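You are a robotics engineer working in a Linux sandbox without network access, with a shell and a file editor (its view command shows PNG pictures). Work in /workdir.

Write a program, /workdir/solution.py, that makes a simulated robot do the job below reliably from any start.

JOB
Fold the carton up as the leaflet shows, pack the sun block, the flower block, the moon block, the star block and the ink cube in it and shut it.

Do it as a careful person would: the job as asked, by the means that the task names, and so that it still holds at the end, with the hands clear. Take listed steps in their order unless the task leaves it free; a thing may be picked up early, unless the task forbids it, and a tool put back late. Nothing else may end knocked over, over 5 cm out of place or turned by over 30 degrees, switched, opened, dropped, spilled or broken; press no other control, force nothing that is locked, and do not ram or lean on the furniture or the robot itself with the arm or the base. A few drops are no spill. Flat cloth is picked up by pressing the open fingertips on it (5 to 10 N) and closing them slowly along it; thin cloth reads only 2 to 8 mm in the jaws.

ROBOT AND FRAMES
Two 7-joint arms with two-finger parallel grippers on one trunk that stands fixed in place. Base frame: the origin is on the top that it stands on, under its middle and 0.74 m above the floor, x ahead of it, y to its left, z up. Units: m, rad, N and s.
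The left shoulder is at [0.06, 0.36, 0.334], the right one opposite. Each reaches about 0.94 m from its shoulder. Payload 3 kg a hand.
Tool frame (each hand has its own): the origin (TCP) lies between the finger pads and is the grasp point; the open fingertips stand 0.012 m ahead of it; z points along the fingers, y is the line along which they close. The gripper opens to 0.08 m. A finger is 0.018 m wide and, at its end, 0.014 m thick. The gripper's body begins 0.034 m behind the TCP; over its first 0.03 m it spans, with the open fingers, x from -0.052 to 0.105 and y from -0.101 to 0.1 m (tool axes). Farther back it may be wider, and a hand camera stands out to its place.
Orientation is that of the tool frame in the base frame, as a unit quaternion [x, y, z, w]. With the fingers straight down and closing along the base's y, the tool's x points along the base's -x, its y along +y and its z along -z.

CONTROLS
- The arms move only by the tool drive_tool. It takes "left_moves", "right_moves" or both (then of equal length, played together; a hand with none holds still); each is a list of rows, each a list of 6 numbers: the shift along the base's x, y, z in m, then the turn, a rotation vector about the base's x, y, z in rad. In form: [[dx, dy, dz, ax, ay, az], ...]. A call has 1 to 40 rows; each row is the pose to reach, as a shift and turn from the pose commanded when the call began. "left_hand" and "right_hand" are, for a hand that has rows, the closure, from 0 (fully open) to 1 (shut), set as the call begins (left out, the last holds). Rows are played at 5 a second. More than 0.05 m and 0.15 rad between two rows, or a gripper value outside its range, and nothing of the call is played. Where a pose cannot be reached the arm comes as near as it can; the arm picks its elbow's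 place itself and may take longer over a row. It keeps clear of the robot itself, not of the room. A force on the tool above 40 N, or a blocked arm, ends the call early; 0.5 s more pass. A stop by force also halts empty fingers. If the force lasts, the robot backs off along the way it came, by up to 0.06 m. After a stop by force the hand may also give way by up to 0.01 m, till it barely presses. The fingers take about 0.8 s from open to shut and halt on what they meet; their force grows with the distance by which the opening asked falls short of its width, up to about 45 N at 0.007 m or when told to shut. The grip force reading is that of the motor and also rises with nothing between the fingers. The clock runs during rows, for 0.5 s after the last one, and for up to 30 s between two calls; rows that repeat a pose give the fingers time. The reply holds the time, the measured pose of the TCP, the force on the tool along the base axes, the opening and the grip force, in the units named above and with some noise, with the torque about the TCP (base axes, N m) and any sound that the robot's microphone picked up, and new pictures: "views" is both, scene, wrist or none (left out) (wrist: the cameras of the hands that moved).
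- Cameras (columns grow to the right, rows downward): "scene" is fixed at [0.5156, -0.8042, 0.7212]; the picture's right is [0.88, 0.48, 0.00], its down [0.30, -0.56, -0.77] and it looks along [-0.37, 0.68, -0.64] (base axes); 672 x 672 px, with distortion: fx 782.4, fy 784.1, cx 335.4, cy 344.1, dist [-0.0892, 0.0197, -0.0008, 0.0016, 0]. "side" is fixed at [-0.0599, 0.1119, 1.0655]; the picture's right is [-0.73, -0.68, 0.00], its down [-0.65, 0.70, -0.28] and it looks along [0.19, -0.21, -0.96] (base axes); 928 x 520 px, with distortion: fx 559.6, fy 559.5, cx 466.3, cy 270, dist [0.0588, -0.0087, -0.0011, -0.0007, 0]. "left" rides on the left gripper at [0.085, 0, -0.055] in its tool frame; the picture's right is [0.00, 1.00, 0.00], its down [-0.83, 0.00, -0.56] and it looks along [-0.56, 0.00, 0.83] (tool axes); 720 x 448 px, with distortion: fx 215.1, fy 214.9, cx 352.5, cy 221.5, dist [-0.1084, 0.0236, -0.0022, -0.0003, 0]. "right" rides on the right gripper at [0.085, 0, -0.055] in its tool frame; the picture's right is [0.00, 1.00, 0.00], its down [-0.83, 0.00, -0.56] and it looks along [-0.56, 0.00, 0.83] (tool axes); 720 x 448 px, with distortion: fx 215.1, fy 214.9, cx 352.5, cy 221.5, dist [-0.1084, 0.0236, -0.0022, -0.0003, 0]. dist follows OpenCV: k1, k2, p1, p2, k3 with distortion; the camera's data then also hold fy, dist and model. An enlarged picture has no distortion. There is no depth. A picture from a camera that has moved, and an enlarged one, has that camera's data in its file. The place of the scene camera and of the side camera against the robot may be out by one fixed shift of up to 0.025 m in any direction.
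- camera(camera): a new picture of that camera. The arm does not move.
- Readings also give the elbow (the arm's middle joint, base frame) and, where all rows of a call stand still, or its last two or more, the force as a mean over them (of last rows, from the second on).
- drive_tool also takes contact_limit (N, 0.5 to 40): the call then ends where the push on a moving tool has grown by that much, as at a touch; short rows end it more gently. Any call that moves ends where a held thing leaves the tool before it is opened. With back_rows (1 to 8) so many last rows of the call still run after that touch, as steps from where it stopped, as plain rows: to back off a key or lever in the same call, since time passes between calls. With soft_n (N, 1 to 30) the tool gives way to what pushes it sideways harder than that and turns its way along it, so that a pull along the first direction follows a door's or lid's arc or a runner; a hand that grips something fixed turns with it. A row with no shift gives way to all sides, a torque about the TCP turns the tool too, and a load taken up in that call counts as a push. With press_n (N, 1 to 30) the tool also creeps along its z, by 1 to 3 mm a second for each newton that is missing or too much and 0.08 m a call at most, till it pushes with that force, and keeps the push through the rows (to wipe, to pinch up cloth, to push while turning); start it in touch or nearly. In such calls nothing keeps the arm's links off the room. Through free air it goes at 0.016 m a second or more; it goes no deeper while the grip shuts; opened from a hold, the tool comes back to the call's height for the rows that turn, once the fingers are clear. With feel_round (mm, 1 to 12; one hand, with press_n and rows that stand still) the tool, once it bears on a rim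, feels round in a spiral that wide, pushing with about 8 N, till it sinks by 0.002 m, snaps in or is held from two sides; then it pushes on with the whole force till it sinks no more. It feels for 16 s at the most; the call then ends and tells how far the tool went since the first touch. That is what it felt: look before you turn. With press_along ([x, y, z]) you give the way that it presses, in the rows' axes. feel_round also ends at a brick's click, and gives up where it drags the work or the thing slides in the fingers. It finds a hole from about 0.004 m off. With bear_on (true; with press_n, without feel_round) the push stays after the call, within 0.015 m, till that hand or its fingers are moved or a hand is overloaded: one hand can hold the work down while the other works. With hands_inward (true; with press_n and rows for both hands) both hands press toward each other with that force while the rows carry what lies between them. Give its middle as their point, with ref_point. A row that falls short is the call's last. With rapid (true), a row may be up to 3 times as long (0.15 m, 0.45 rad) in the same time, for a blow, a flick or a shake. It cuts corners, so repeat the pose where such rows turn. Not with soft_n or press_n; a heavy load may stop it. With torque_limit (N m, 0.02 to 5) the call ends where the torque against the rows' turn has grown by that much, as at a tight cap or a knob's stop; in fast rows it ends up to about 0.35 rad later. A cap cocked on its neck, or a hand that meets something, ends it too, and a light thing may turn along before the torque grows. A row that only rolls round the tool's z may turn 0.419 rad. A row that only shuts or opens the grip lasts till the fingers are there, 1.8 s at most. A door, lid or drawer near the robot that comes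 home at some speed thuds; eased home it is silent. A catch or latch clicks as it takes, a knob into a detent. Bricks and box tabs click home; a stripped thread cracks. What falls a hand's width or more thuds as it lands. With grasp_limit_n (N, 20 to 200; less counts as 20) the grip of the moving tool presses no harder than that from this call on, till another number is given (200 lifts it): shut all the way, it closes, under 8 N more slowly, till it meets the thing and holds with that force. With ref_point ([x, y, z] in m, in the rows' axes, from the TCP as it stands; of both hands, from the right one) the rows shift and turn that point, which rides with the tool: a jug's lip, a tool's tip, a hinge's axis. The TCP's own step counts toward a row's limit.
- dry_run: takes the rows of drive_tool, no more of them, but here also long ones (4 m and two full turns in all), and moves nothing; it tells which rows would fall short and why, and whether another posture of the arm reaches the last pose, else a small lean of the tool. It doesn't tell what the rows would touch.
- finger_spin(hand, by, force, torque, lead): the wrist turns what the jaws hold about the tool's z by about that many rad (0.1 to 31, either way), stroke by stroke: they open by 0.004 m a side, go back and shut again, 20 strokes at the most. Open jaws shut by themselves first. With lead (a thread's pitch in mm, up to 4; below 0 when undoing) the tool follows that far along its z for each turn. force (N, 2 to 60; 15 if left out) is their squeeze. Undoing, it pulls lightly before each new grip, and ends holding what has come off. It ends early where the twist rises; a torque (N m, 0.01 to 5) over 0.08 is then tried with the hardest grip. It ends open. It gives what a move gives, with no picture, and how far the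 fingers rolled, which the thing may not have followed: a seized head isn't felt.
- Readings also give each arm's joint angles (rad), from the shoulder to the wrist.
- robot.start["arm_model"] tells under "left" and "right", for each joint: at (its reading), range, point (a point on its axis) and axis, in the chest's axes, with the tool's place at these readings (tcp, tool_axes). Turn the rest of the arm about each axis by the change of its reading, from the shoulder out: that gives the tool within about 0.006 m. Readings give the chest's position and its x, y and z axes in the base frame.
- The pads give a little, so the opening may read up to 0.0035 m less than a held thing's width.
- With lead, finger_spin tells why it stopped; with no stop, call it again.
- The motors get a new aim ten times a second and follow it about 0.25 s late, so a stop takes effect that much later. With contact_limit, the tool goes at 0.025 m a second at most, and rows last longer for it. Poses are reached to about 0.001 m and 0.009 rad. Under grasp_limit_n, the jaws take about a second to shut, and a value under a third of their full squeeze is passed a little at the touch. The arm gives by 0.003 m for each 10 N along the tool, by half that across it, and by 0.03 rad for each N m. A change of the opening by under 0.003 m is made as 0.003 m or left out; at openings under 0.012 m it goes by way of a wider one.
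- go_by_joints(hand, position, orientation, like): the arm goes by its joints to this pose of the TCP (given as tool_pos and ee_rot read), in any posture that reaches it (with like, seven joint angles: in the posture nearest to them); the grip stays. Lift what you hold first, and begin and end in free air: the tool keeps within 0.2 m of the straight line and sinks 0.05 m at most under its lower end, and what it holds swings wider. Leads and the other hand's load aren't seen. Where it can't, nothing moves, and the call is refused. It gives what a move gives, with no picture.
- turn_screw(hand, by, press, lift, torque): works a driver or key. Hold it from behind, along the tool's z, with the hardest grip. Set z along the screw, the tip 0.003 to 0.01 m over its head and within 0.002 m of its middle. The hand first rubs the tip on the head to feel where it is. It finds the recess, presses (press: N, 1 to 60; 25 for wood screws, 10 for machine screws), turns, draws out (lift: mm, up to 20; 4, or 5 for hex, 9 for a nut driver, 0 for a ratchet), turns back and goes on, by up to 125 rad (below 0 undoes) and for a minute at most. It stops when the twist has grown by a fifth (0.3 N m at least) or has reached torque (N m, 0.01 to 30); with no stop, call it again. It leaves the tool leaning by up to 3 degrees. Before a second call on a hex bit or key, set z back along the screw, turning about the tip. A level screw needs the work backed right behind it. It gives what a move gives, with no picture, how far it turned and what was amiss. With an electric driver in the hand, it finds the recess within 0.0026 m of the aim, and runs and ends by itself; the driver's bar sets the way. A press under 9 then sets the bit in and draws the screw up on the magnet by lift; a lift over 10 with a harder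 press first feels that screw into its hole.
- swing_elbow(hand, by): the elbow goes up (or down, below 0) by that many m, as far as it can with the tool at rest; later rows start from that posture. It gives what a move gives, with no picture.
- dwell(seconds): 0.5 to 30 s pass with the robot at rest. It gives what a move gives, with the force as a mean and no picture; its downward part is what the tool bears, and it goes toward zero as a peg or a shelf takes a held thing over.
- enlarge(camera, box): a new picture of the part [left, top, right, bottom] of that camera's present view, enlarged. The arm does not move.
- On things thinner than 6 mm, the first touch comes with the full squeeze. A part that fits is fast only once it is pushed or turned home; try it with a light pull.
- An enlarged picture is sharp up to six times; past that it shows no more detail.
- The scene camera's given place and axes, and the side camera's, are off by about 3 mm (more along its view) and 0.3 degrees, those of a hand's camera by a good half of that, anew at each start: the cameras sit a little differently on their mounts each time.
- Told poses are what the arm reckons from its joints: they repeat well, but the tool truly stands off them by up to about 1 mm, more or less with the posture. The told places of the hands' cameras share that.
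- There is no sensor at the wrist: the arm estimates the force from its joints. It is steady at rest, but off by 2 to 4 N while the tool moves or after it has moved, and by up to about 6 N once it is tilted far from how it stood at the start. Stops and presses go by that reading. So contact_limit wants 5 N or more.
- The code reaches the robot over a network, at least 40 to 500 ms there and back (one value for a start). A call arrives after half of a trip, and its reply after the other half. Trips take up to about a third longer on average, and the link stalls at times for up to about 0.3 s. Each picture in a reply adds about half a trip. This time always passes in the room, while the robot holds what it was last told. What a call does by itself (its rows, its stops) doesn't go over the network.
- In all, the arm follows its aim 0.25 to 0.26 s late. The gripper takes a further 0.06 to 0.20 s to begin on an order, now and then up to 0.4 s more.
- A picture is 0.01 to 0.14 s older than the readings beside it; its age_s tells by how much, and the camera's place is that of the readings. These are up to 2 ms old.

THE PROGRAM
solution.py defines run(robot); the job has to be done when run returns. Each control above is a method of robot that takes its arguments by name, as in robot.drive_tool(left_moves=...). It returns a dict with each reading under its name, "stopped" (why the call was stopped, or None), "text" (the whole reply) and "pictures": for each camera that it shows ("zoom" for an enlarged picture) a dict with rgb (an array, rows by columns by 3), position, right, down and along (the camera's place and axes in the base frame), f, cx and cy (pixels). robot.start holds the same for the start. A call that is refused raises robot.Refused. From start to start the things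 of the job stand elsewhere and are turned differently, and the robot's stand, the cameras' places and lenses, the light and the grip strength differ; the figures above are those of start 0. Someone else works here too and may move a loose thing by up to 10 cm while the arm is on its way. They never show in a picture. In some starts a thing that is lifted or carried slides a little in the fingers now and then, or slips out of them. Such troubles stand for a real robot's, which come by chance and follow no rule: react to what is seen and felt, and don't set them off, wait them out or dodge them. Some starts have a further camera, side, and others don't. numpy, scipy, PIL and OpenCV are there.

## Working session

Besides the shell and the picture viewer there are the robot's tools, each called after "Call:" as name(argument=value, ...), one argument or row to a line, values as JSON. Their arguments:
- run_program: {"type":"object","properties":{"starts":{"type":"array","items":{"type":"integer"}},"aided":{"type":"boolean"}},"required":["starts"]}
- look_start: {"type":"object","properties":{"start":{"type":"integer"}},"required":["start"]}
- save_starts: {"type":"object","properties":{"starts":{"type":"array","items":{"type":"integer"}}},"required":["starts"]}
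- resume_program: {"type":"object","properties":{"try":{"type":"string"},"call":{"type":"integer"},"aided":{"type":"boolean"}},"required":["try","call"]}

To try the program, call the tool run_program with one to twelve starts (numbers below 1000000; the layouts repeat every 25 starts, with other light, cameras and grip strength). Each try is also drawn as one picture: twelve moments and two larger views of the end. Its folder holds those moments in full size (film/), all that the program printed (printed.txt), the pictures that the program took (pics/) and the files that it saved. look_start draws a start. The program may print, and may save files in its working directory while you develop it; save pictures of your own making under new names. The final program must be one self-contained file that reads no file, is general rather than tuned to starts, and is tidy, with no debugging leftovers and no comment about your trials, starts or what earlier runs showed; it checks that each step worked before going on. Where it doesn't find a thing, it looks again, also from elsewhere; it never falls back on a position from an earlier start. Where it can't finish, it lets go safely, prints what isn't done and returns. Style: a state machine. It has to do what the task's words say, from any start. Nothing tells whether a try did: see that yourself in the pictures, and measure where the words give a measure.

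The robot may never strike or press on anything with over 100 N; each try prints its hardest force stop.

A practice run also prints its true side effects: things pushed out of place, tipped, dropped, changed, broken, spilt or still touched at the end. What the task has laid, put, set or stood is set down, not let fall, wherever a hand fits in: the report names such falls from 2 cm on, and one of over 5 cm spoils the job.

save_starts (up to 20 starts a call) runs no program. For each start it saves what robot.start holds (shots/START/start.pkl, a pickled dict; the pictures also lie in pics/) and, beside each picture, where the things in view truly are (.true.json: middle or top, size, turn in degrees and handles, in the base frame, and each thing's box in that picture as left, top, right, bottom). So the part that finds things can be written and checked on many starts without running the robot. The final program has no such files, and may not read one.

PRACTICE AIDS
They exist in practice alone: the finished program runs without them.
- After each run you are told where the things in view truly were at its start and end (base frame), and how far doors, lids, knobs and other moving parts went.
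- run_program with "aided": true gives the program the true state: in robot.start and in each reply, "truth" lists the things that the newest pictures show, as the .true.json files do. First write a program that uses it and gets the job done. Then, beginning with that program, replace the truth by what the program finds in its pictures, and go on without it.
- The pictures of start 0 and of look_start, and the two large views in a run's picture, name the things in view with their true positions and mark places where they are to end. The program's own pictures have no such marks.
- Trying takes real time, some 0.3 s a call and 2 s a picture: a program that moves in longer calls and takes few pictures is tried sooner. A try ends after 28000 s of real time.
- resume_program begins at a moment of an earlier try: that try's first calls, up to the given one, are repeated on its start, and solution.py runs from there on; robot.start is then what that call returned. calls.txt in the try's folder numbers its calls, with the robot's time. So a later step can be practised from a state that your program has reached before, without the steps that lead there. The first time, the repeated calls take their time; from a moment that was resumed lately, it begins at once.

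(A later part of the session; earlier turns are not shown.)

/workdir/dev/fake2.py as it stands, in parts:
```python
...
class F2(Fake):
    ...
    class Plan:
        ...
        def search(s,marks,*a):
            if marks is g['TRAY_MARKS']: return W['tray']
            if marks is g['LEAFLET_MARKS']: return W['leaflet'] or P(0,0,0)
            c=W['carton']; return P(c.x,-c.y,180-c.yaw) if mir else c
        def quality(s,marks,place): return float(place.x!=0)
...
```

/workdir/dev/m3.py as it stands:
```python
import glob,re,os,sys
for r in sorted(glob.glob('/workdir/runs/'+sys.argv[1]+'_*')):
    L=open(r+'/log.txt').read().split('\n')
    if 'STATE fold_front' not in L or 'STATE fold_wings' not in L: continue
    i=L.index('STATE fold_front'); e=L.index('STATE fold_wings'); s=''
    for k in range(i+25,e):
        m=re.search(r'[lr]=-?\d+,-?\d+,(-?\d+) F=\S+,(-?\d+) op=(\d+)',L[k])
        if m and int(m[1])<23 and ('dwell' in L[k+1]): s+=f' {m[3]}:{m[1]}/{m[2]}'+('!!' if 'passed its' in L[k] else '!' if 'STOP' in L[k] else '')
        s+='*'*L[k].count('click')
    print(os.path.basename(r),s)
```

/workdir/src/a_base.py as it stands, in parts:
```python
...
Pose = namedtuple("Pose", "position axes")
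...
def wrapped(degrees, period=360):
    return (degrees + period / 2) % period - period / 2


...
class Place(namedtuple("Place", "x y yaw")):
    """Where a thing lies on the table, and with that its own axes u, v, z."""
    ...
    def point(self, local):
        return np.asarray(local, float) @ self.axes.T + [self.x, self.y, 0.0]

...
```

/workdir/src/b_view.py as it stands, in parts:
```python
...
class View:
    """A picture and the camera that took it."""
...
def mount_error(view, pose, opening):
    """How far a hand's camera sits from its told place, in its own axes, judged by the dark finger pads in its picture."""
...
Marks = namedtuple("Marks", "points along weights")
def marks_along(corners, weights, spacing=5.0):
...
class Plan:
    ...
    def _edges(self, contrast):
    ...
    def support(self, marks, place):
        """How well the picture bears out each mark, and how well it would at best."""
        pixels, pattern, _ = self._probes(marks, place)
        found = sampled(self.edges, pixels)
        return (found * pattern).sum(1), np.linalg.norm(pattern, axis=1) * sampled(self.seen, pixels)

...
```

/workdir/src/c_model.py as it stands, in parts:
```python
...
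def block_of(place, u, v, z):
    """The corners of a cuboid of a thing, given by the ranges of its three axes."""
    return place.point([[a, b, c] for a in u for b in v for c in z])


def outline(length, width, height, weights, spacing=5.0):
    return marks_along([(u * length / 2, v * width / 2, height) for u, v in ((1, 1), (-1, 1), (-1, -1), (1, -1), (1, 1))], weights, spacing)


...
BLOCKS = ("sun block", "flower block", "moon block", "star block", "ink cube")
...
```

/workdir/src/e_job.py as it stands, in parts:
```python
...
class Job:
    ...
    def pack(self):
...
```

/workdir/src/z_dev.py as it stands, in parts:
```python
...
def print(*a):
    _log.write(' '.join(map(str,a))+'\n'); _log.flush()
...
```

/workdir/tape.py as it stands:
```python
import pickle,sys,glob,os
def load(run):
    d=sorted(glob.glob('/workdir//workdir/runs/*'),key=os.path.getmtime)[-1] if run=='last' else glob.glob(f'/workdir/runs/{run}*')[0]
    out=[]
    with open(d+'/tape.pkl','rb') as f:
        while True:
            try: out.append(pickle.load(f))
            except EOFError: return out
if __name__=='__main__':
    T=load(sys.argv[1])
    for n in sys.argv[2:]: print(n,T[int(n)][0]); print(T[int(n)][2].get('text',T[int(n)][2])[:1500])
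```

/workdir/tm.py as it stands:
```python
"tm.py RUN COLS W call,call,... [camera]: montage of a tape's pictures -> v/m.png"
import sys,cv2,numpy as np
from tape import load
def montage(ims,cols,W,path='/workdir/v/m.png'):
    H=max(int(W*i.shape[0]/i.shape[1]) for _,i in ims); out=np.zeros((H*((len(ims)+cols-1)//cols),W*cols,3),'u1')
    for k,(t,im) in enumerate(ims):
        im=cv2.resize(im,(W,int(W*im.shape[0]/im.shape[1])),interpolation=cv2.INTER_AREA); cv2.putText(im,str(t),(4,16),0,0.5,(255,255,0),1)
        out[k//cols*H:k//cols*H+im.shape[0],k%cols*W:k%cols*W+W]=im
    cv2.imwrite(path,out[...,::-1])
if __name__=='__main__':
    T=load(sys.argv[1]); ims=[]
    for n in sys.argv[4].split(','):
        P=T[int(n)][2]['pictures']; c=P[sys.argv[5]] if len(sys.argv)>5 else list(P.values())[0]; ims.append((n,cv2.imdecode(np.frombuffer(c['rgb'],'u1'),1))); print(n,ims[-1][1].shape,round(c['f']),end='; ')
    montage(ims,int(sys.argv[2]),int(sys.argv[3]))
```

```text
truly, at the end (base frame, m): carton middle [0.194, -0.068, 0.002], turned -168.0 degrees; sun block middle [0.211, -0.019, 0.018], turned -79.0 degrees; carton inside top [0.195, -0.07, 0.003], turned -168.0 degrees; flower block middle [0.158, -0.035, 0.013], turned -79.0 degrees; moon block middle [0.22, -0.06, 0.013], turned 103.0 degrees; star block middle [0.177, 0.057, 0.01], turned 12.0 degrees; ink cube middle [0.212, 0.065, 0.01], turned 77.0 degrees; box folding leaflet middle [0.427, -0.173, 0.133], turned -95.0 degrees; fabric ink pad middle [0.506, -0.572, 0.015], turned -84.0 degrees; folded yellow t-shirt middle [0.163, -0.585, 0.031], turned -89.0 degrees; folded yellow t-shirt middle [0.173, -0.581, 0.01], turned -91.0 degrees; fabric stamp middle [0.51, -0.65, 0.035], turned -90.0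 degrees; green tray middle [0.508, -0.61, 0.008], turned -87.0 degrees; carton left lid wing middle [0.27, -0.056, 0.034], turned to 90.7 degrees (shut 90.0, open 0.0); carton left back ear middle [0.262, -0.124, 0.026], turned to 89.4 degrees (shut 90.0, open 0.0); carton left side middle [0.274, -0.051, 0.026], turned to 89.3 degrees (shut 90.0, open 0.0)
truly, parts that move: carton left front ear turns from 90 (shut) to 0 (open) degrees: -0 at the start, -1.1 to 140.8 on the way, 89.6 at the end; carton left side turns from 90 (shut) to 0 (open) degrees: -0 at the start, -0 to 135.2 on the way, 89.3 at the end; carton left lid wing turns from 90 (shut) to 0 (open) degrees: 0 at the start, 0 to 155.7 on the way, 90.7 at the end; carton wall top turns from 90 (shut) to 0 (open) degrees: -0 at the start, -0.2 to 98.2 on the way, 89.6 at the end; carton inner wall turns from 90 (shut) to 0 (open) degrees: 0 at the start, 0 to 108.2 on the way, 89.6 at the end; carton front wall turns from 90 (shut) to 0 (open) degrees: -0 at the start, -0 to 90.6 on the way, 89.4 at the end; carton lid flap turns from 90 (shut) to 0 (open) degrees: 0 at the start, 0 to 115.1 on the way, 88 at the end; carton lid turns from 90 (shut) to 0 (open) degrees: 0 at the start, -2.7 to 91.7 on the way, 91.4 at the end

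start 317: the program ran to its end; ended at 1229 s after 571 calls; force stops 1, the hardest at 40 N; side effects: order tray was pushed out of place; gift box lid is still touched; picture: runs/106_start317/film.png
truly, at the start (base frame, m): carton middle [0.15, -0.178, 0.002], turned 169.0 degrees; sun block middle [0.007, 0.101, 0.014], turned -88.0 degrees; carton inside top [0.149, -0.18, 0.003], turned 169.0 degrees; flower block middle [0.068, 0.103, 0.014], turned -88.0 degrees; moon block middle [0.19, 0.106, 0.014], turned -88.0 degrees; star block middle [0.251, 0.108, 0.014], turned -88.0 degrees; ink cube middle [0.129, 0.104, 0.014], turned -88.0 degrees; box folding leaflet middle [0.453, -0.193, 0.133], turned -78.0 degrees; yellow t-shirt middle [0.481, 0.3, 0.036], its own corners (two of the hem, then the upper outer ends) [[0.402, 0.295, 0.005], [0.474, 0.303, 0.005], [0.53, 0.201, 0.005], [0.426, 0.376, 0.005]], the middle of its top edge [0.565, 0.277, 0.009], 20% lying open; blue basket middle [0.478, 0.29, 0.04], turned -90.0 degrees; carton left side middle [0.254, -0.198, 0.002], turned to -0.0 degrees (shut 90.0, open 0.0)
truly, at the end (base frame, m): carton middle [0.329, -0.388, 0.002], turned 117.0 degrees; sun block middle [0.402, -0.423, 0.018], turned -166.0 degrees; carton inside top [0.327, -0.389, 0.003], turned 117.0 degrees; flower block middle [0.217, 0.316, 0.017], turned 89.0 degrees; moon block middle [0.379, -0.435, 0.013], turned 25.0 degrees; star block middle [0.125, 0.284, 0.015], turned 105.0 degrees; ink cube middle [0.151, 0.286, 0.016], turned -73.0 degrees; carton lid flap middle [0.183, -0.462, 0.165], turned to 14.9 degrees (shut 90.0, open 0.0); carton left lid wing middle [0.254, -0.512, 0.092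], turned to 91.5 degrees (shut 90.0, open 0.0); carton lid middle [0.205, -0.451, 0.083], turned to 48.4 degrees (shut 90.0, open 0.0); carton left side middle [0.366, -0.461, 0.026], turned to 89.6 degrees (shut 90.0, open 0.0); carton wall top middle [0.39, -0.357, 0.051], turned to 89.5 degrees (shut 90.0, open 0.0); carton right lid wing middle [0.184, -0.375, 0.092], turned to 90.0 degrees (shut 90.0, open 0.0); carton left back ear middle [0.289, -0.469, 0.026], turned to 82.3 degrees (shut 90.0, open 0.0); carton left front ear middle [0.413, -0.404, 0.026], turned to 89.6 degrees (shut 90.0, open 0.0); carton inner wall middle [0.386, -0.359, 0.026], turned to 89.7 degrees (shut 90.0, open 0.0)
truly, parts that move: carton left side turns from 90 (shut) to 0 (open) degrees: -0 at the start, -0 to 135.8 on the way, 89.6 at the end; carton left lid wing turns from 90 (shut) to 0 (open) degrees: 0 at the start, 0 to 155.8 on the way, 91.5 at the end; carton inner wall turns from 90 (shut) to 0 (open) degrees: 0 at the start, 0 to 107 on the way, 89.7 at the end; carton wall top turns from 90 (shut) to 0 (open) degrees: -0 at the start, -0.2 to 97.7 on the way, 89.5 at the end; carton left front ear turns from 90 (shut) to 0 (open) degrees: -0 at the start, -1.8 to 141.4 on the way, 89.6 at the end; carton front wall turns from 90 (shut) to 0 (open) degrees: -0 at the start, -0 to 90.6 on the way, 89.4 at the end; carton left back ear turns from 90 (shut) to 0 (open) degrees: 0 at the start, -1.8 to 142.2 on the way, 82.3 at the end; carton lid flap turns from 90 (shut) to 0 (open) degrees: 0 at the start, 0 to 115.1 on the way, 14.9 at the end
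solution.py:487: RuntimeWarning: Mean of empty slice.
  lever = np.linalg.norm(few.points[:, :2], axis=1).mean()
  ret = ret.dtype.type(ret / rcount)
```

```bash
cd /workdir; python3 dev/m3.py 106 | cut -c1-200; for s in 401 424; do ./lg 106_start$s | sed -n '/STATE fold_flap/,$p' | sed 's/fw=89.*|/|/' | cut -c1-170 | head -36; done
```

```text
106_start205  14:18/19** 22:17/19
106_start218  14:18/22** 22:17/20
106_start302  13:19/27 9:18/22** 22:17/19
106_start311  14:18/20** 22:17/21
106_start312  14:18/20** 22:17/21
106_start313  14:18/20** 22:18/19
106_start314  14:18/18** 22:17/16
106_start315  14:18/19** 22:18/17
106_start316  14:20/23 9:19/20** 22:18/18
106_start317  14:18/19** 22:18/19
106_start401  15:20/26 9:20/2! 13:20/23 23:18/21 13:20/22 9:19/23 14:18/20** 22:18/20
106_start424  13:18/21** 22:17/19
#306 STATE fold_flap
#307   see [260.2 -28.8 199. ] q=0.40 | err [-2.8 -2.8  1. ] 
#318   see [260.2 -27.5 199.1] q=0.50 | err [-2.8 -2.5  0.1] 
#318 STATE pack
#320   see [260.8 -29.2 199.2] q=0.46 | err [-2.2 -4.2  0.2] 
#320   packed
#324    sun block [313. 211. 180.] err [-2. -1.  0.]
#330   DROP sun block None
#330 Trouble while trying to pack: forced
#334 go_by l=350,480,330 F=2,0,-1 op=64 heard: thud
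#336   see [260.8 -29.2 199.2] q=0.03 | err [-149.2   67.8  174.2] 
#338   see [260.8 -29.2 199.2] q=0.10 | err [-149.2   67.8  174.2] 
#340   see [260.8 -29.2 199.2] q=0.10 | err [-149.2   67.8  174.2] 
#340 Trouble while trying to pack: the carton is not to be seen
#342   see [260.8 -29.2 199.2] q=0.06 | err [-149.2   67.8  174.2] 
#344   see [260.8 -29.2 199.2] q=0.04 | err [-149.2   67.8  174.2] 
#346   see [260.8 -29.2 199.2] q=0.09 | err [-149.2   67.8  174.2] 
#348   see [260.8 -29.2 199.2] q=0.08 | err [-149.2   67.8  174.2] 
#348 Trouble while trying to pack: the carton is not to be seen
#350   see [260.8 -29.2 199.2] q=0.06 | err [-149.2   67.8  174.2] 
#352   see [260.8 -29.2 199.2] q=0.03 | err [-149.2   67.8  174.2] 
#354   see [260.8 -29.2 199.2] q=0.08 | err [-149.2   67.8  174.2] 
#356   see [260.8 -29.2 199.2] q=0.10 | err [-149.2   67.8  174.2] 
#356 Trouble while trying to pack: the carton is not to be seen
#358   see [260.8 -29.2 199.2] q=0.05 | err [-149.2   67.8  174.2] 
#360   see [260.8 -29.2 199.2] q=0.03 | err [-149.2   67.8  174.2] 
#362   see [260.8 -29.2 199.2] q=0.09 | err [-149.2   67.8  174.2] 
#364   see [260.8 -29.2 199.2] q=0.09 | err [-149.2   67.8  174.2] 
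#364 Trouble while trying to pack: the carton is not to be seen
#366   see [260.8 -29.2 199.2] q=0.06 | err [-149.2   67.8  174.2] 
#368   see [260.8 -29.2 199.2] q=0.02 | err [-149.2   67.8  174.2] 
#370   see [260.8 -29.2 199.2] q=0.09 | err [-149.2   67.8  174.2] 
#372   see [260.8 -29.2 199.2] q=0.08 | err [-149.2   67.8  174.2] 
#372 Trouble while trying to pack: the carton is not to be seen
#374   see [260.8 -29.2 199.2] q=0.05 | err [-149.2   67.8  174.2] 
#376   see [260.8 -29.2 199.2] q=0.01 | err [-149.2   67.8  174.2] 
#271 STATE fold_flap
#272   see [260.  -28.5 199.2] q=0.42 | err [-3.  -3.5  0.2] wt:91 iw:88
#283   see [260.2 -30.2 199.2] q=0.49 | err [-3.8 -3.2  0.2] wt:91 iw:88
#283 STATE pack
#285   see [261.2 -31.5 199.1] q=0.46 | err [-2.8 -4.5  0.1] wt:91 iw:88
#285   packed
#289    sun block [313. 211. 180.] err [-2. -1.  0.]
#295   DROP sun block -83
#295 Trouble while trying to pack: forced
#299 go_by l=350,480,330 F=1,-0,0 op=64 heard: thud
#301   see [261.2 -31.5 199.1] q=0.03 | err [-325.8  113.5 -156.9] wt:91 iw:89
#303   see [261.2 -31.5 199.1] q=0.09 | err [-325.8  113.5 -156.9] wt:91 iw:89
#305   see [261.2 -31.5 199.1] q=0.09 | err [-325.8  113.5 -156.9] wt:91 iw:89
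#305 Trouble while trying to pack: the carton is not to be seen
#307   see [261.2 -31.5 199.1] q=0.05 | err [-325.8  113.5 -156.9] wt:91 iw:89
#309   see [261.2 -31.5 199.1] q=0.03 | err [-325.8  113.5 -156.9] wt:91 iw:89
#311   see [261.2 -31.5 199.1] q=0.08 | err [-325.8  113.5 -156.9] wt:91 iw:89
#313   see [261.2 -31.5 199.1] q=0.09 | err [-325.8  113.5 -156.9] wt:91 iw:89
#313 Trouble while trying to pack: the carton is not to be seen
#315   see [261.2 -31.5 199.1] q=0.05 | err [-325.8  113.5 -156.9] wt:91 iw:89
#317   see [261.2 -31.5 199.1] q=0.03 | err [-325.8  113.5 -156.9] wt:91 iw:89
#319   see [261.2 -31.5 199.1] q=0.08 | err [-325.8  113.5 -156.9] wt:91 iw:89
#321   see [261.2 -31.5 199.1] q=0.09 | err [-325.8  113.5 -156.9] wt:91 iw:89
#321 Trouble while trying to pack: the carton is not to be seen
#323   see [261.2 -31.5 199.1] q=0.04 | err [-325.8  113.5 -156.9] wt:91 iw:89
#325   see [261.2 -31.5 199.1] q=0.03 | err [-325.8  113.5 -156.9] wt:91 iw:89
#327   see [261.2 -31.5 199.1] q=0.11 | err [-325.8  113.5 -156.9] wt:91 iw:89
#329   see [261.2 -31.5 199.1] q=0.10 | err [-325.8  113.5 -156.9] wt:91 iw:89
#329 Trouble while trying to pack: the carton is not to be seen
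#331   see [261.2 -31.5 199.1] q=0.04 | err [-325.8  113.5 -156.9] wt:91 iw:89
#333   see [261.2 -31.5 199.1] q=0.02 | err [-325.8  113.5 -156.9] wt:91 iw:89
#335   see [261.2 -31.5 199.1] q=0.08 | err [-325.8  113.5 -156.9] wt:91 iw:89
#337   see [261.2 -31.5 199.1] q=0.08 | err [-325.8  113.5 -156.9] wt:91 iw:89
#337 Trouble while trying to pack: the carton is not to be seen
#339   see [261.2 -31.5 199.1] q=0.04 | err [-325.8  113.5 -156.9] wt:91 iw:89
#341   see [261.2 -31.5 199.1] q=0.03 | err [-325.8  113.5 -156.9] wt:91 iw:89
```

```bash
cd /workdir; cat > pk <<'E'
#!/bin/bash
# pk RUN : short pack log
./lg $1 | sed -n '/STATE pack/,$p' | sed 's/fw=89.*|/|/; s/ while trying to pack[a-z ]*//; s/the force on the tool//; s/(right hand)//; s/(the readings.*//; s/; the commanded.*//' | grep -v "swing r=\|stayed True" | awk '/ see /{ if($0~/q=0.[01]/ || $0!~/err \[ *-?[0-3]\.[0-9]? +-?[0-3]\./)print; next} {print}' | cut -c1-150
E
chmod +x pk; for s in 302 317; do ./pk 106_start$s | head -42; echo; done
```

```text
#284 STATE pack
#286   packed
#290    sun block [ 70.2 210.2 271.4] err [-1.8 -0.8  1.4]
#296   DROP sun block -68
#296 Trouble: forced
#306   packed
#316   packed
#322 Trouble: the sun block has moved
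#330   packed
#336 Trouble: the sun block has moved
#344   packed
#350 Trouble: the sun block has moved
#358   packed
#364 Trouble: the sun block has moved
#372   packed
#378 Trouble: the sun block has moved
#386   packed
#392 Trouble: the sun block has moved
#400   packed
#406 Trouble: the sun block has moved
#414   packed
#420 Trouble: the sun block has moved
#428   packed
#434 Trouble: the sun block has moved
#442   packed
#448 Trouble: the sun block has moved
#456   packed
#462 Trouble: the sun block has moved
#470   packed
#476 Trouble: the sun block has moved
#484   packed
#490 Trouble: the sun block has moved
#498   packed
#504 Trouble: the sun block has moved
#512   packed
#518 Trouble: the sun block has moved
#522 Not done: pack; shut the lid; push the box back; put the tray back; put the leaflet back

#269 STATE pack
#271   packed
#275    sun block [ 71.5 213.4 272.1] err [0.5 1.4 2.1]
#281   DROP sun block None
#281 Trouble: forced
#291   packed
#301   packed
#307   LOST sun block [0.293, 0.004, 0.018] [0.03, 0.03, 0.02] -77.0 90 [-25.8 -49.1   0. ]
#307 Trouble: the sun block is not to be seen
#314   packed
#318    flower block [132.2 213.2 273.1] err [0.2 1.2 3.1]
#324   DROP flower block -76
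#324 Trouble: forced
#334   packed
#344   packed
#350   LOST flower block [0.251, 0.16, 0.016] [0.03, 0.03, 0.02] 105.0 161 [ -25.2 -210.6    0. ]
#352   CLOSE
#352 Trouble: the flower block is not to be seen
#359   packed
#363    moon block [253. 213. 180.] err [-1.  1.  0.]
#369   DROP moon block -150
#369 Trouble: forced
#377   packed
#381    moon block [265.9 102.1 194.3] err [-3.1 -0.9 -0.7]
#387 drive r=308,-45,25 F=2,1,2 op=29 STOP stopped in row 14 :  changed by as much as was asked
#392   packed moon[ -28.   -7. -180.]
#396    star block [314. 213. 180.] err [-1.  0.  0.]
#402   DROP star block -83
#402 Trouble: forced
#410   packed moon[ -27.   -8. -180.]
#416   LOST star block [0.23, 0.028, 0.015] [0.03, 0.03, 0.02] 12.0 90 [ 41.2 -96.5   0. ]
#418   CLOSE
#418 Trouble: the star block is not to be seen
#425   packed moon[ -27.   -8. -179.]
#429    ink cube [193.5 214.  270. ] err [0.5 1.  0. ]
#435   DROP ink cube -68
#435 Trouble: forced
#443   packed moon[ -26.  -11. -180.]
#453   packed moon[ -27.  -11. -180.]
#459   LOST ink cube [0.245, 0.027, 0.016] [0.031, 0.031, 0.02] -54.0 90 [ 14.2 -82.9   0. ]
#461   CLOSE
#461 Trouble: the ink cube is not to be seen
```

```bash
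cd /workdir; grep -h "LOST" runs/106_*/log.txt | cut -c1-110 | awk '{print}' | wc -l; python3 - <<'E'
import glob,re,os,cv2,numpy as np
from tape import load
from tm import montage
ims=[]
for r in sorted(glob.glob('runs/106_*')):
    n=0; L=open(r+'/log.txt').read().split('\n'); T=None; s=[]
    for l in L:
        m=re.match(r'#(\d+)',l)
        if m: n=int(m[1])
        if 'DROP' in l: s.append('|'+l.split()[1][:2]+':'+l.split()[-1])
        if 'LOST' in l: m=re.search(r'\] \S+ (\d+) \[ *(\S+) +(\S+)',l); s.append(f"t{m[1]}@{float(m[2]):.0f},{float(m[3]):.0f}")
        if 'CLOSE' in l:
            T=T or load(os.path.basename(r)); c=list(T[n][2]['pictures'].values())[0]; ims.append((r[-3:]+'#'+str(n),cv2.imdecode(np.frombuffer(c['rgb'],'u1'),1)))
    print(r[-3:],*s)
montage(ims[:20],4,320)
E
```

```text
26
205 |su:-76 t90@-6,-204 |fl:-150 |mo:-83 t180@43,-127 |st:-68
218 |su:None t90@-25,-38 |fl:-76 t180@3,-216 |mo:-150 |st:-83 t180@40,-137 |in:-68
302 |su:-68
311 |su:-83 t180@-33,-114 |fl:-68 t90@30,-91 |mo:None t90@-26,-48 |st:-76 t90@-23,-86 |in:-150
312 |su:-83 t180@-24,-131 |fl:-68 t180@-24,-42 |mo:None t90@-30,-6 |st:-76 t90@32,-222 |in:-150
313 |su:None t90@-28,-37 |fl:-76
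314 |su:-68 t90@40,-88 |fl:None t90@-26,-54 |mo:-76 |st:-150 |in:-83
315 |su:None t90@-26,-50 |fl:-76 |mo:-150 |st:-83 t180@-6,-125 |in:-68 t180@-31,-99
316 |su:None t90@-28,-45 |fl:-76 |mo:-150 |st:-83 t180@60,-155 |in:-68 t180@30,-155
317 |su:None t90@-26,-49 |fl:-76 t161@-25,-211 |mo:-150 |st:-83 t90@41,-96 |in:-68 t90@14,-83
401 |su:None
424 |su:-83
```

View /workdir/v/m.png

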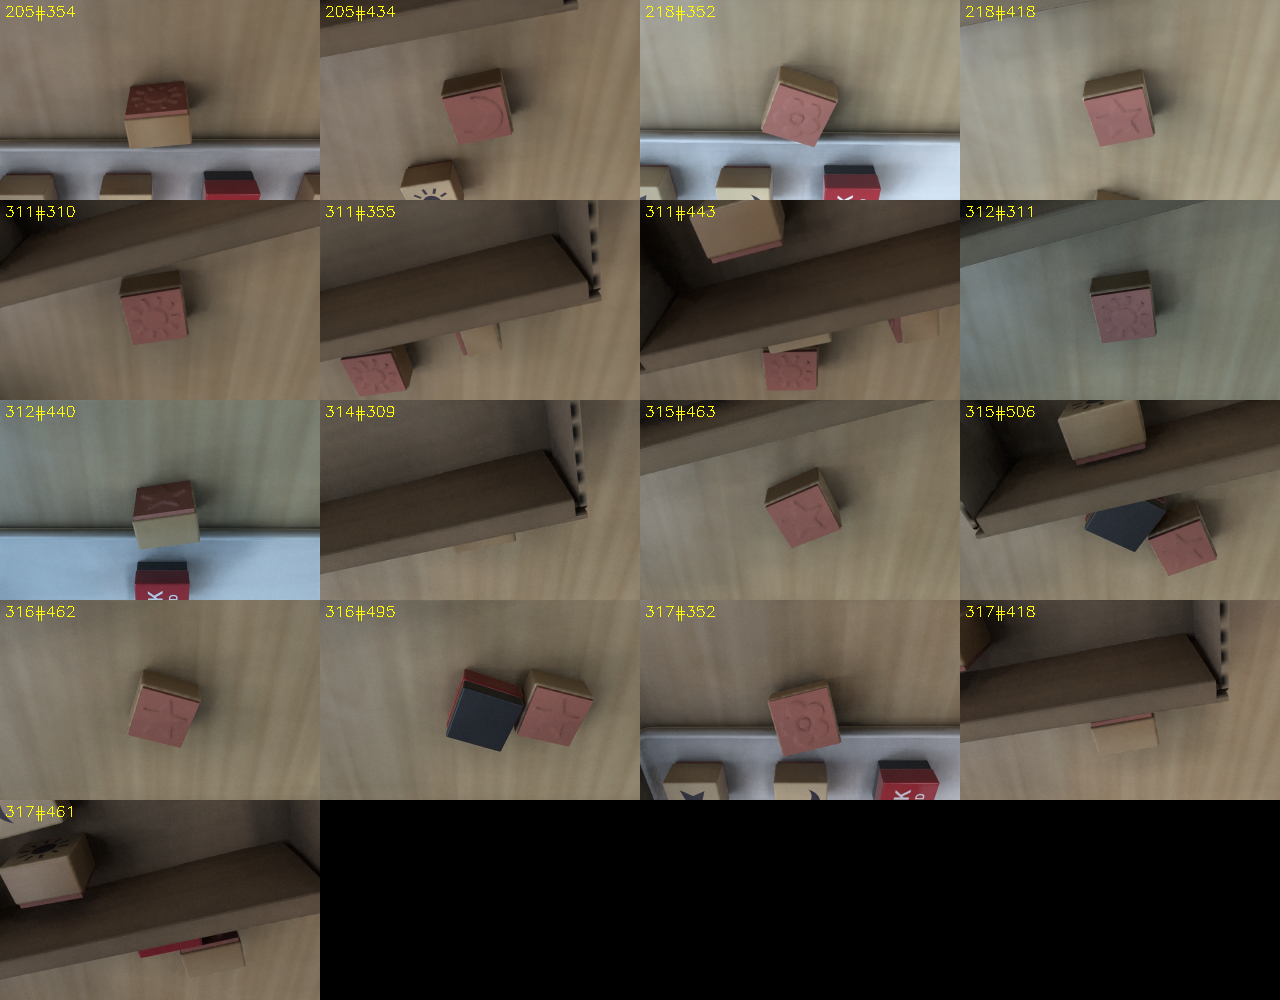

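```bash
cd /workdir; sed -n 1,59p src/b_view.py; python3 - <<'E'
import glob,re,os,cv2,numpy as np
from tape import load
from tm import montage
ims=[]
for r,ns in (('205',None),('311',None),('312',None),('314',None),('315',None),('317',None)):
    n=0; L=open(f'runs/106_start{r}/log.txt').read().split('\n'); T=load('106_start'+r); pics=[]; k=0
    for l in L:
        m=re.match(r'#(\d+)',l)
        if m:
            n=int(m[1])
            if 'enlar' in l: pics.append(n)
        if 'LOST' in l:
            v=float(re.search(r'\] \S+ (\d+) \[ *(\S+) +(\S+)',l)[3]); p=pics[-4] if v>-72 else pics[-2]; k+=1
            c=list(T[p][2]['pictures'].values())[0]; ims.append((r+'#'+str(p),cv2.imdecode(np.frombuffer(c['rgb'],'u1'),1)))
montage(ims[:16],4,380)
E
```

```text
# ---------------------------------------------------------------- pictures

class View:
    """A picture and the camera that took it."""

    FINGERTIPS = 0.27   # slope, in the camera's axes, below which the hand is in the picture

    def __init__(self, picture, flip=np.eye(3), shift=np.zeros(3)):
        self.rgb = picture["rgb"]
        self.focal = np.array([picture["f"], picture.get("fy", picture["f"])])
        self.centre = np.array([picture["cx"], picture["cy"]]) - 0.5
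        self.distortion = picture.get("dist", np.zeros(5))
        self.axes = flip @ np.array([picture[key] for key in ("right", "down", "along")]).T
        self.position = flip @ picture["position"] * 1000 + self.axes @ shift

    def project(self, points):
        """Pixels of points; those behind the camera or far to its side land outside the picture."""
        seen = (np.asarray(points, float) - self.position) @ self.axes
        depth = np.maximum(seen[..., 2], 0.35 * np.hypot(seen[..., 0], seen[..., 1]) + 1e-6)
        x, y = seen[..., 0] / depth, seen[..., 1] / depth
        k1, k2, p1, p2, k3 = self.distortion
        r2 = x * x + y * y
        gain = 1 + r2 * (k1 + r2 * (k2 + r2 * k3))
        bent = np.stack([x * gain + 2 * p1 * x * y + p2 * (r2 + 2 * x * x),
                         y * gain + 2 * p2 * x * y + p1 * (r2 + 2 * y * y)], -1)
        return bent * self.focal + self.centre


def mount_error(view, pose, opening):
    """How far a hand's camera sits from its told place, in its own axes, judged by the dark finger pads in its picture."""
    width, tip, heel = 9.2, 8.9, -5.7
    rim = np.array([(width, z, 1, 0) for z in np.linspace(heel + 1, tip - 1, 10)]
                   + [(y, z, 0, np.sign(z)) for y in np.linspace(2, width - 1, 6) for z in (tip, heel)])
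    inside, outside = (np.array([[9.3, side * (opening / 2 + y), z] for side in (1, -1) for y, z in rim[:, :2] + by * rim[:, 2:]])
                       @ pose.axes.T + pose.position for by in (-0.6, 0.6))
    light = blurred(np.log(view.rgb.mean(2) + 4), 0.7)

    def contrast(shift):
        dark, bright = (sampled(light, view.project(points - view.axes @ shift)) for points in (inside, outside))
        return np.clip(bright - dark, -0.1, 0.8).sum()

    tries = np.mgrid[-5:6, -5:6, -6:7:2].reshape(3, -1).T
    return climbed(contrast, max(tries, key=contrast), np.diag([0.5, 0.5, 1.0]), 3)


# Points on the edges of a thing, in its own axes. `along` runs along the edge, with the yellower side on its right.
# The columns of `weights` tell how much a point counts as a step in yellowness, as any edge, and as cut flutes.
Marks = namedtuple("Marks", "points along weights")


def marks_along(corners, weights, spacing=5.0):
    points, along = [], []
    for start, end in zip(np.array(corners[:-1], float), np.array(corners[1:], float)):
        count = max(1, round(np.linalg.norm(end - start) / spacing))
        points += [start + (end - start) * (index + 0.5) / count for index in range(count)]
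        along += [(end - start) / np.linalg.norm(end - start)] * count
    return Marks(np.array(points), np.array(along), np.tile(weights, (len(points), 1)))
```

View /workdir/v/m.png

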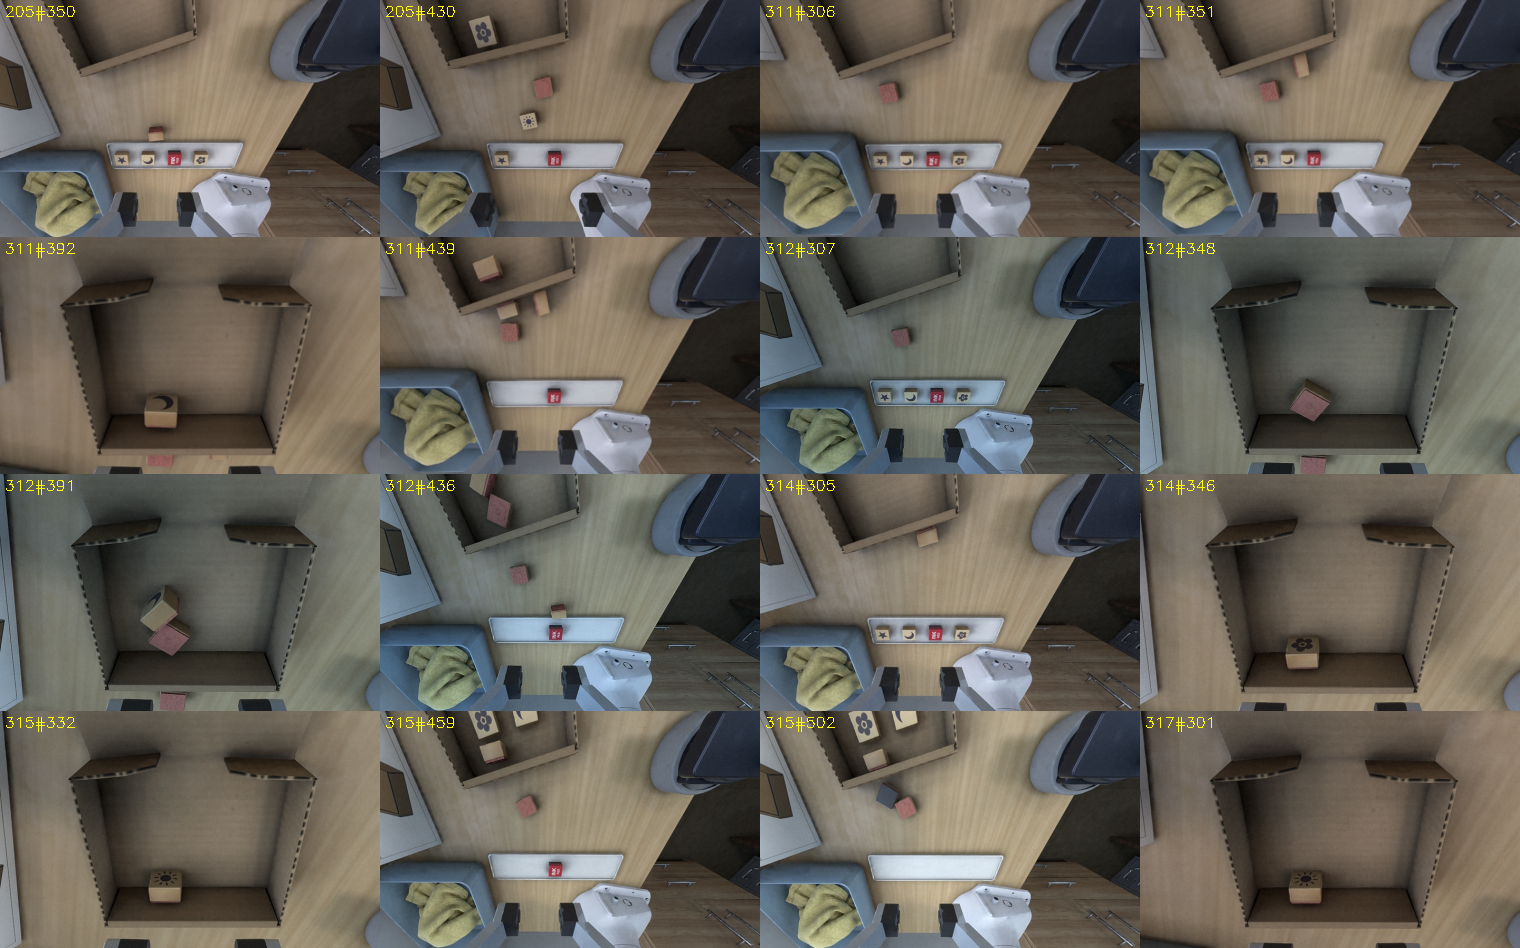

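```bash
cd /workdir; cat > dev/tb.py <<'E'
import glob,re,os,sys,pickle
sys.path.insert(0,'/workdir')
from tape import load
exec(''.join(open(f'/workdir/src/{n}.py').read() for n in ('a_base','b_view','c_model')))
def pic(T,n):
    c=dict(list(T[n][2]['pictures'].values())[0]); c['rgb']=cv2.imdecode(np.frombuffer(c['rgb'],'u1'),1); return c
def collect(run):
    ev=[]
    for r in sorted(glob.glob(f'/workdir/runs/{run}_*')):
        L=open(r+'/log.txt').read().split('\n')
        if not any('LOST' in l for l in L): continue
        T=load(os.path.basename(r)); cams=[i for i,e in enumerate(T) if e[0]=='camera'][:2]; o=T[cams[0]-1][2]
        pose=Pose(np.array(o['right_tool_pos'])*1000,Rotation.from_quat(o['right_ee_rot']).as_matrix())
        shift=mount_error(View(pic(T,cams[1])),pose,o['right_opening']*1000); pics=[]; n=0
        for l in L:
            m=re.match(r'#(\d+)',l)
            if m:
                n=int(m[1])
                if 'enlar' in l: pics.append(n)
            if 'LOST' in l:
                name=' '.join(l.split()[1:3]); tr={}
                for e in T[:n+1]:
                    for t in e[2].get('truth') or []: tr[t['name']]=t
                P=lambda t:Place(t['centre'][0]*1000,t['centre'][1]*1000,t['yaw'])
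                ev.append(dict(tag=r[-3:]+'#'+str(n),name=name,truth=P(tr[name]),tilt=tr[name]['tilt'],box=P(tr['carton']),shift=shift,inbox=pic(T,pics[-4]),far=[pic(T,k) for k in pics[-3:]],
                    others=[P(tr[k]) for k in BLOCKS if k!=name and k in tr]))
    return ev
if __name__=='__main__': pickle.dump([{k:(tuple(v) if isinstance(v,Place) else [tuple(p) for p in v] if k=='others' else v) for k,v in e.items()} for e in collect(sys.argv[1])],open('/workdir/dev/tb.pkl','wb'))
E
python3 dev/tb.py 106
cat > dev/tb2.py <<'E'
exec(open('/workdir/dev/tb.py').read().split('def pic')[0])
import time
def find_tumbled(view, box, u, v, floor, others, W=(0,1,0),contrast=2):
    plan=Plan(view,block_of(box,u,v,(floor+25,)),floor+25,contrast)
    rows,columns=np.indices(plan.seen.shape)
    spots=np.dstack([columns+plan.corner[0],rows+plan.corner[1],0*rows])
    local=box.local(spots)
    free=(u[0]<local[...,0])&(local[...,0]<u[1])&(v[0]<local[...,1])&(local[...,1]<v[1])
    for o in others: free&=np.abs(o.local(spots)).max(-1)>18
    plan.edges*=free[...,None]
    middle=Place(*box.point((np.mean(u),np.mean(v),0))[:2],box.yaw)
    found=[]
    for depth,height,swing in ((30,20,45),(20,30,90)):
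        rim=outline(30,depth,floor+height,W,2.5)
        p=plan.search(rim,middle,np.array(plan.seen.shape[::-1])/2,swing,2.0)
        s,b=plan.support(rim,p)
        found.append((plan.quality(rim,p),depth,p))
    return max(found)
E_=pickle.load(open('/workdir/dev/tb.pkl','rb'))
for e in E_:
    box,t=Place(*e['box']),Place(*e['truth']); others=[Place(*p) for p in e['others']]; inside=box.local([t.x,t.y,0])[1]>-70; s=f"{e['tag']} {e['name'][:3]} t{e['tilt']} {'in ' if inside else 'out'}"
    t0=time.time()
    for pc,u,v,fl in [(e['inbox'],(-79,79),(-66,66),3)]+[(p,(-110,130),(-250,-76),0) for p in e['far']]:
        q,d,p=find_tumbled(View(pc,np.eye(3),e['shift']),box,u,v,fl,others,contrast=float(sys.argv[1]))
        s+=f' | {q:.2f} {d} e{np.hypot(p.x-t.x,p.y-t.y):3.0f} {wrapped(p.yaw-t.yaw,90):3.0f}'
    print(s)
print(time.time()-t0)
E
python3 dev/tb2.py 2
```

```text
205#352 sun t90 out | 0.45 20 e256   3 | 0.67 20 e  1  -8 | 0.70 20 e  1  -7 | 0.69 20 e  1  -9
205#432 moo t180 out | 0.41 20 e203   2 | 0.52 30 e  1  -2 | 0.45 20 e147 -11 | 0.47 30 e  2  -1
218#319 sun t90 in  | 0.86 20 e  2  13 | 0.42 20 e183   8 | 0.42 20 e202   3 | 0.43 20 e191   3
218#350 flo t180 out | 0.47 30 e166  28 | 0.57 30 e  3   1 | 0.56 30 e  3  -0 | 0.59 30 e  2   1
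218#416 sta t180 out | 0.46 30 e127  -6 | 0.48 30 e  2  -3 | 0.42 30 e  2  -1 | 0.49 30 e  2  -1
311#308 sun t180 out | 0.44 20 e163  10 | 0.45 20 e112  -5 | 0.43 20 e134  -9 | 0.40 20 e115 -10
311#353 flo t90 out | 0.52 20 e103 -17 | 0.44 20 e169 -11 | 0.45 20 e  3  -1 | 0.41 20 e151 -16
311#398 moo t90 in  | 0.86 20 e  2   1 | 0.43 20 e174  -7 | 0.43 20 e194 -12 | 0.38 20 e176 -13
311#441 sta t90 out | 0.47 20 e 53 -12 | 0.33 20 e162 -13 | 0.52 20 e  4  -0 | 0.80 20 e  2   2
312#309 sun t180 out | 0.43 20 e182  10 | 0.43 20 e119  -7 | 0.53 30 e 99  -9 | 0.41 20 e 97 -10
312#354 flo t180 in  | 0.78 30 e  6   1 | 0.44 20 e180  25 | 0.53 30 e189  20 | 0.44 20 e186  20
312#397 moo t90 in  | 0.70 20 e  4   2 | 0.46 20 e211  36 | 0.47 30 e218  31 | 0.42 20 e241  32
312#438 sta t90 out | 0.44 20 e284   9 | 0.67 20 e  2   3 | 0.53 20 e  2   2 | 0.74 20 e  2   2
313#319 sun t90 in  | 0.86 20 e  1   3 | 0.45 20 e186  -9 | 0.43 20 e187  -8 | 0.46 20 e195 -12
314#307 sun t90 out | 0.47 30 e105   1 | 0.46 20 e176   3 | 0.50 30 e160   0 | 0.45 20 e157  -0
314#352 flo t90 in  | 0.85 20 e  3  -2 | 0.46 20 e167 -16 | 0.48 30 e176 -19 | 0.46 20 e170 -19
315#338 sun t90 in  | 0.86 20 e  1   3 | 0.47 30 e203 -13 | 0.41 20 e174 -10 | 0.43 20 e181 -13
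315#461 sta t180 out | 0.46 20 e180  -8 | 0.36 30 e  3  -0 | 0.39 20 e113 -21 | 0.41 30 e  2  -2
315#504 ink t180 out | 0.58 30 e 47  43 | 0.50 30 e  2   2 | 0.56 30 e  2   1 | 0.48 30 e  1   1
316#353 sun t90 in  | 0.86 20 e  4   2 | 0.45 20 e175 -10 | 0.53 30 e185 -13 | 0.44 20 e182 -13
316#460 sta t180 out | 0.43 20 e158  31 | 0.47 30 e  1   0 | 0.42 20 e  9  -0 | 0.35 30 e  2  -1
316#493 ink t180 out | 0.41 30 e126  32 | 0.69 30 e  3   2 | 0.68 30 e  3   0 | 0.72 30 e  2   1
317#307 sun t90 in  | 0.86 20 e  1   3 | 0.43 20 e178  -9 | 0.42 20 e175 -16 | 0.44 20 e182 -12
317#350 flo t161 out | 0.45 20 e260   2 | 0.48 20 e 26  -6 | 0.53 30 e  1   1 | 0.46 30 e  2  -1
317#416 sta t90 out | 0.43 20 e176   1 | 0.37 20 e183 -10 | 0.61 20 e  2   0 | 0.63 20 e  1   0
317#459 ink t90 out | 0.43 20 e151 -18 | 0.40 20 e126 -31 | 0.31 20 e117 -24 | 0.29 20 e137 -36
0.767388105392456
```

```bash
cd /workdir; python3 - <<'E'
s=open('dev/tb2.py').read()
s=s.replace("    rows,columns=","    plan.light=plan.light-float(sys.argv[2])*(plan.colour[...,0]-plan.colour[...,1]); plan.edges=plan._edges(contrast)\n    rows,columns=")
s=s[:s.index('for e in E_')]+'''good=[];bad=[];miss=0;lines=[]
for e in E_:
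    box,t=Place(*e['box']),Place(*e['truth']); others=[Place(*p) for p in e['others']]; inside=box.local([t.x,t.y,0])[1]>-70; s=f"{e['tag']} t{e['tilt']} {'in ' if inside else 'out'}"; R=[]
    for pc,u,v,fl in [(e['inbox'],(-79,79),(-66,66),3)]+[(p,(-110,130),(-250,-76),0) for p in e['far']]:
        q,d,p=find_tumbled(View(pc,np.eye(3),e['shift']),box,u,v,fl,others,contrast=float(sys.argv[1])); er=np.hypot(p.x-t.x,p.y-t.y); R.append((q,er))
        s+=f' | {q:.2f} e{er:3.0f}'
    lines.append(s)
    if not inside: good.append(max(R[1:])); bad.append(R[0][0])
print(sys.argv[1:],'out best:',' '.join(f'{q:.2f}{"" if e<8 else "X"}' for q,e in sorted(good)),'| in false',max(bad).round(2))
if len(sys.argv)>3: print('\\n'.join(lines))
'''
open('dev/tb2.py','w').write(s)
E
for a in "2 1" "2 2" "1 1" "1 2" "1.5 1.5" "3 2" "0.7 1"; do OMP_NUM_THREADS=1 python3 dev/tb2.py $a & done; wait
```

```text
['0.7', '1'] out best: 0.56X 0.57X 0.61 0.62 0.63 0.66 0.66 0.68 0.68 0.71 0.72 0.75 0.78 0.78 0.80 0.80 0.85 | in false 0.65
['2', '2'] out best: 0.43 0.48X 0.48X 0.49 0.54X 0.59 0.59 0.60 0.63 0.63 0.63 0.64 0.64 0.67 0.68 0.71 0.80 | in false 0.59
['2', '1'] out best: 0.42 0.42X 0.43 0.46X 0.47X 0.47X 0.47 0.48 0.52X 0.53 0.54 0.59 0.63 0.65 0.69 0.70 0.80 | in false 0.58
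['1.5', '1.5'] out best: 0.46 0.50X 0.51X 0.54 0.56X 0.56 0.56 0.61 0.61 0.64 0.66 0.67 0.69 0.71 0.72 0.75 0.82 | in false 0.61
['1', '1'] out best: 0.50X 0.55X 0.58 0.58X 0.58 0.59 0.61 0.63 0.63 0.68 0.68 0.69 0.74 0.76 0.77 0.78 0.84 | in false 0.63
['1', '2'] out best: 0.51X 0.55X 0.58 0.59X 0.59 0.66 0.71 0.72 0.73 0.74 0.75 0.76 0.77 0.77 0.77 0.79 0.84 | in false 0.63
['3', '2'] out best: 0.39X 0.41 0.43X 0.44X 0.45 0.47 0.48X 0.50 0.50 0.51 0.51 0.56 0.57 0.57 0.61 0.62 0.74 | in false 0.54
```

```bash
cd /workdir; python3 - <<'E'
s=open('dev/tb2.py').read()
s=s.replace("        rim=outline(30,depth,floor+height,W,2.5)\n","""        h=floor+height; K=float(sys.argv[3])
        parts=[outline(30,depth,h,W,2.5)]+[marks_along([(a*15+a*4*dx,b*depth/2+b*4*dy,h),(a*15+a*12*dx,b*depth/2+b*12*dy,h)],(0,-K,0),2.5) for a in (1,-1) for b in (1,-1) for dx,dy in ((1,0),(0,1))]
        rim=Marks(*map(np.concatenate,zip(*parts)))
""").replace("found.append((plan.quality(rim,p),depth,p))","found.append((s.sum()/len(parts[0].points),depth,p))").replace("len(sys.argv)>3","len(sys.argv)>4").replace("(-110,130),(-250,-76)","(-110,130),(-240,-74)")
open('dev/tb2.py','w').write(s)
E
for a in "1 2 0" "1 2 0.5" "1 2 1" "0.7 1 0.5" "0.7 1.5 0.8" "0.7 2 0.5" "1 1 0.7" "0.5 1 0.7"; do OMP_NUM_THREADS=1 python3 dev/tb2.py $a & done; wait
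```

```text
['0.7', '1', '0.5'] out best: 0.56X 0.59 0.59X 0.66 0.67 0.68 0.69 0.70 0.71 0.71 0.75 0.75 0.75 0.75 0.80 0.82 0.86 | in false 0.59
['0.7', '2', '0.5'] out best: 0.60X 0.61 0.63 0.67 0.68 0.72 0.74 0.75 0.76 0.77 0.79 0.79 0.80 0.80 0.81 0.82 0.83 | in false 0.59
['1', '1', '0.7'] out best: 0.53 0.53X 0.53X 0.60 0.63 0.65 0.65 0.66 0.66 0.68 0.69 0.70 0.72 0.72 0.78 0.79 0.85 | in false 0.55
['0.5', '1', '0.7'] out best: 0.58X 0.62 0.66X 0.71 0.71 0.72 0.74 0.75 0.76 0.76 0.76 0.79 0.80 0.81 0.83 0.85 0.92 | in false 0.68
['1', '2', '0'] out best: 0.53 0.58 0.59 0.60 0.66 0.66 0.68 0.71 0.71 0.73 0.73 0.75 0.75 0.76 0.77 0.77 0.79 | in false 0.54
['1', '2', '1'] out best: 0.55 0.56X 0.60 0.62 0.67 0.69 0.71 0.72 0.75 0.75 0.76 0.77 0.78 0.79 0.82 0.82 0.90 | in false 0.56
['0.7', '1.5', '0.8'] out best: 0.55X 0.62X 0.63 0.67 0.67 0.67 0.71 0.74 0.74 0.76 0.76 0.79 0.80 0.80 0.82 0.83 0.91 | in false 0.63
['1', '2', '0.5'] out best: 0.53X 0.57 0.59 0.63 0.64 0.68 0.68 0.72 0.72 0.74 0.76 0.76 0.76 0.77 0.78 0.78 0.79 | in false 0.54
```

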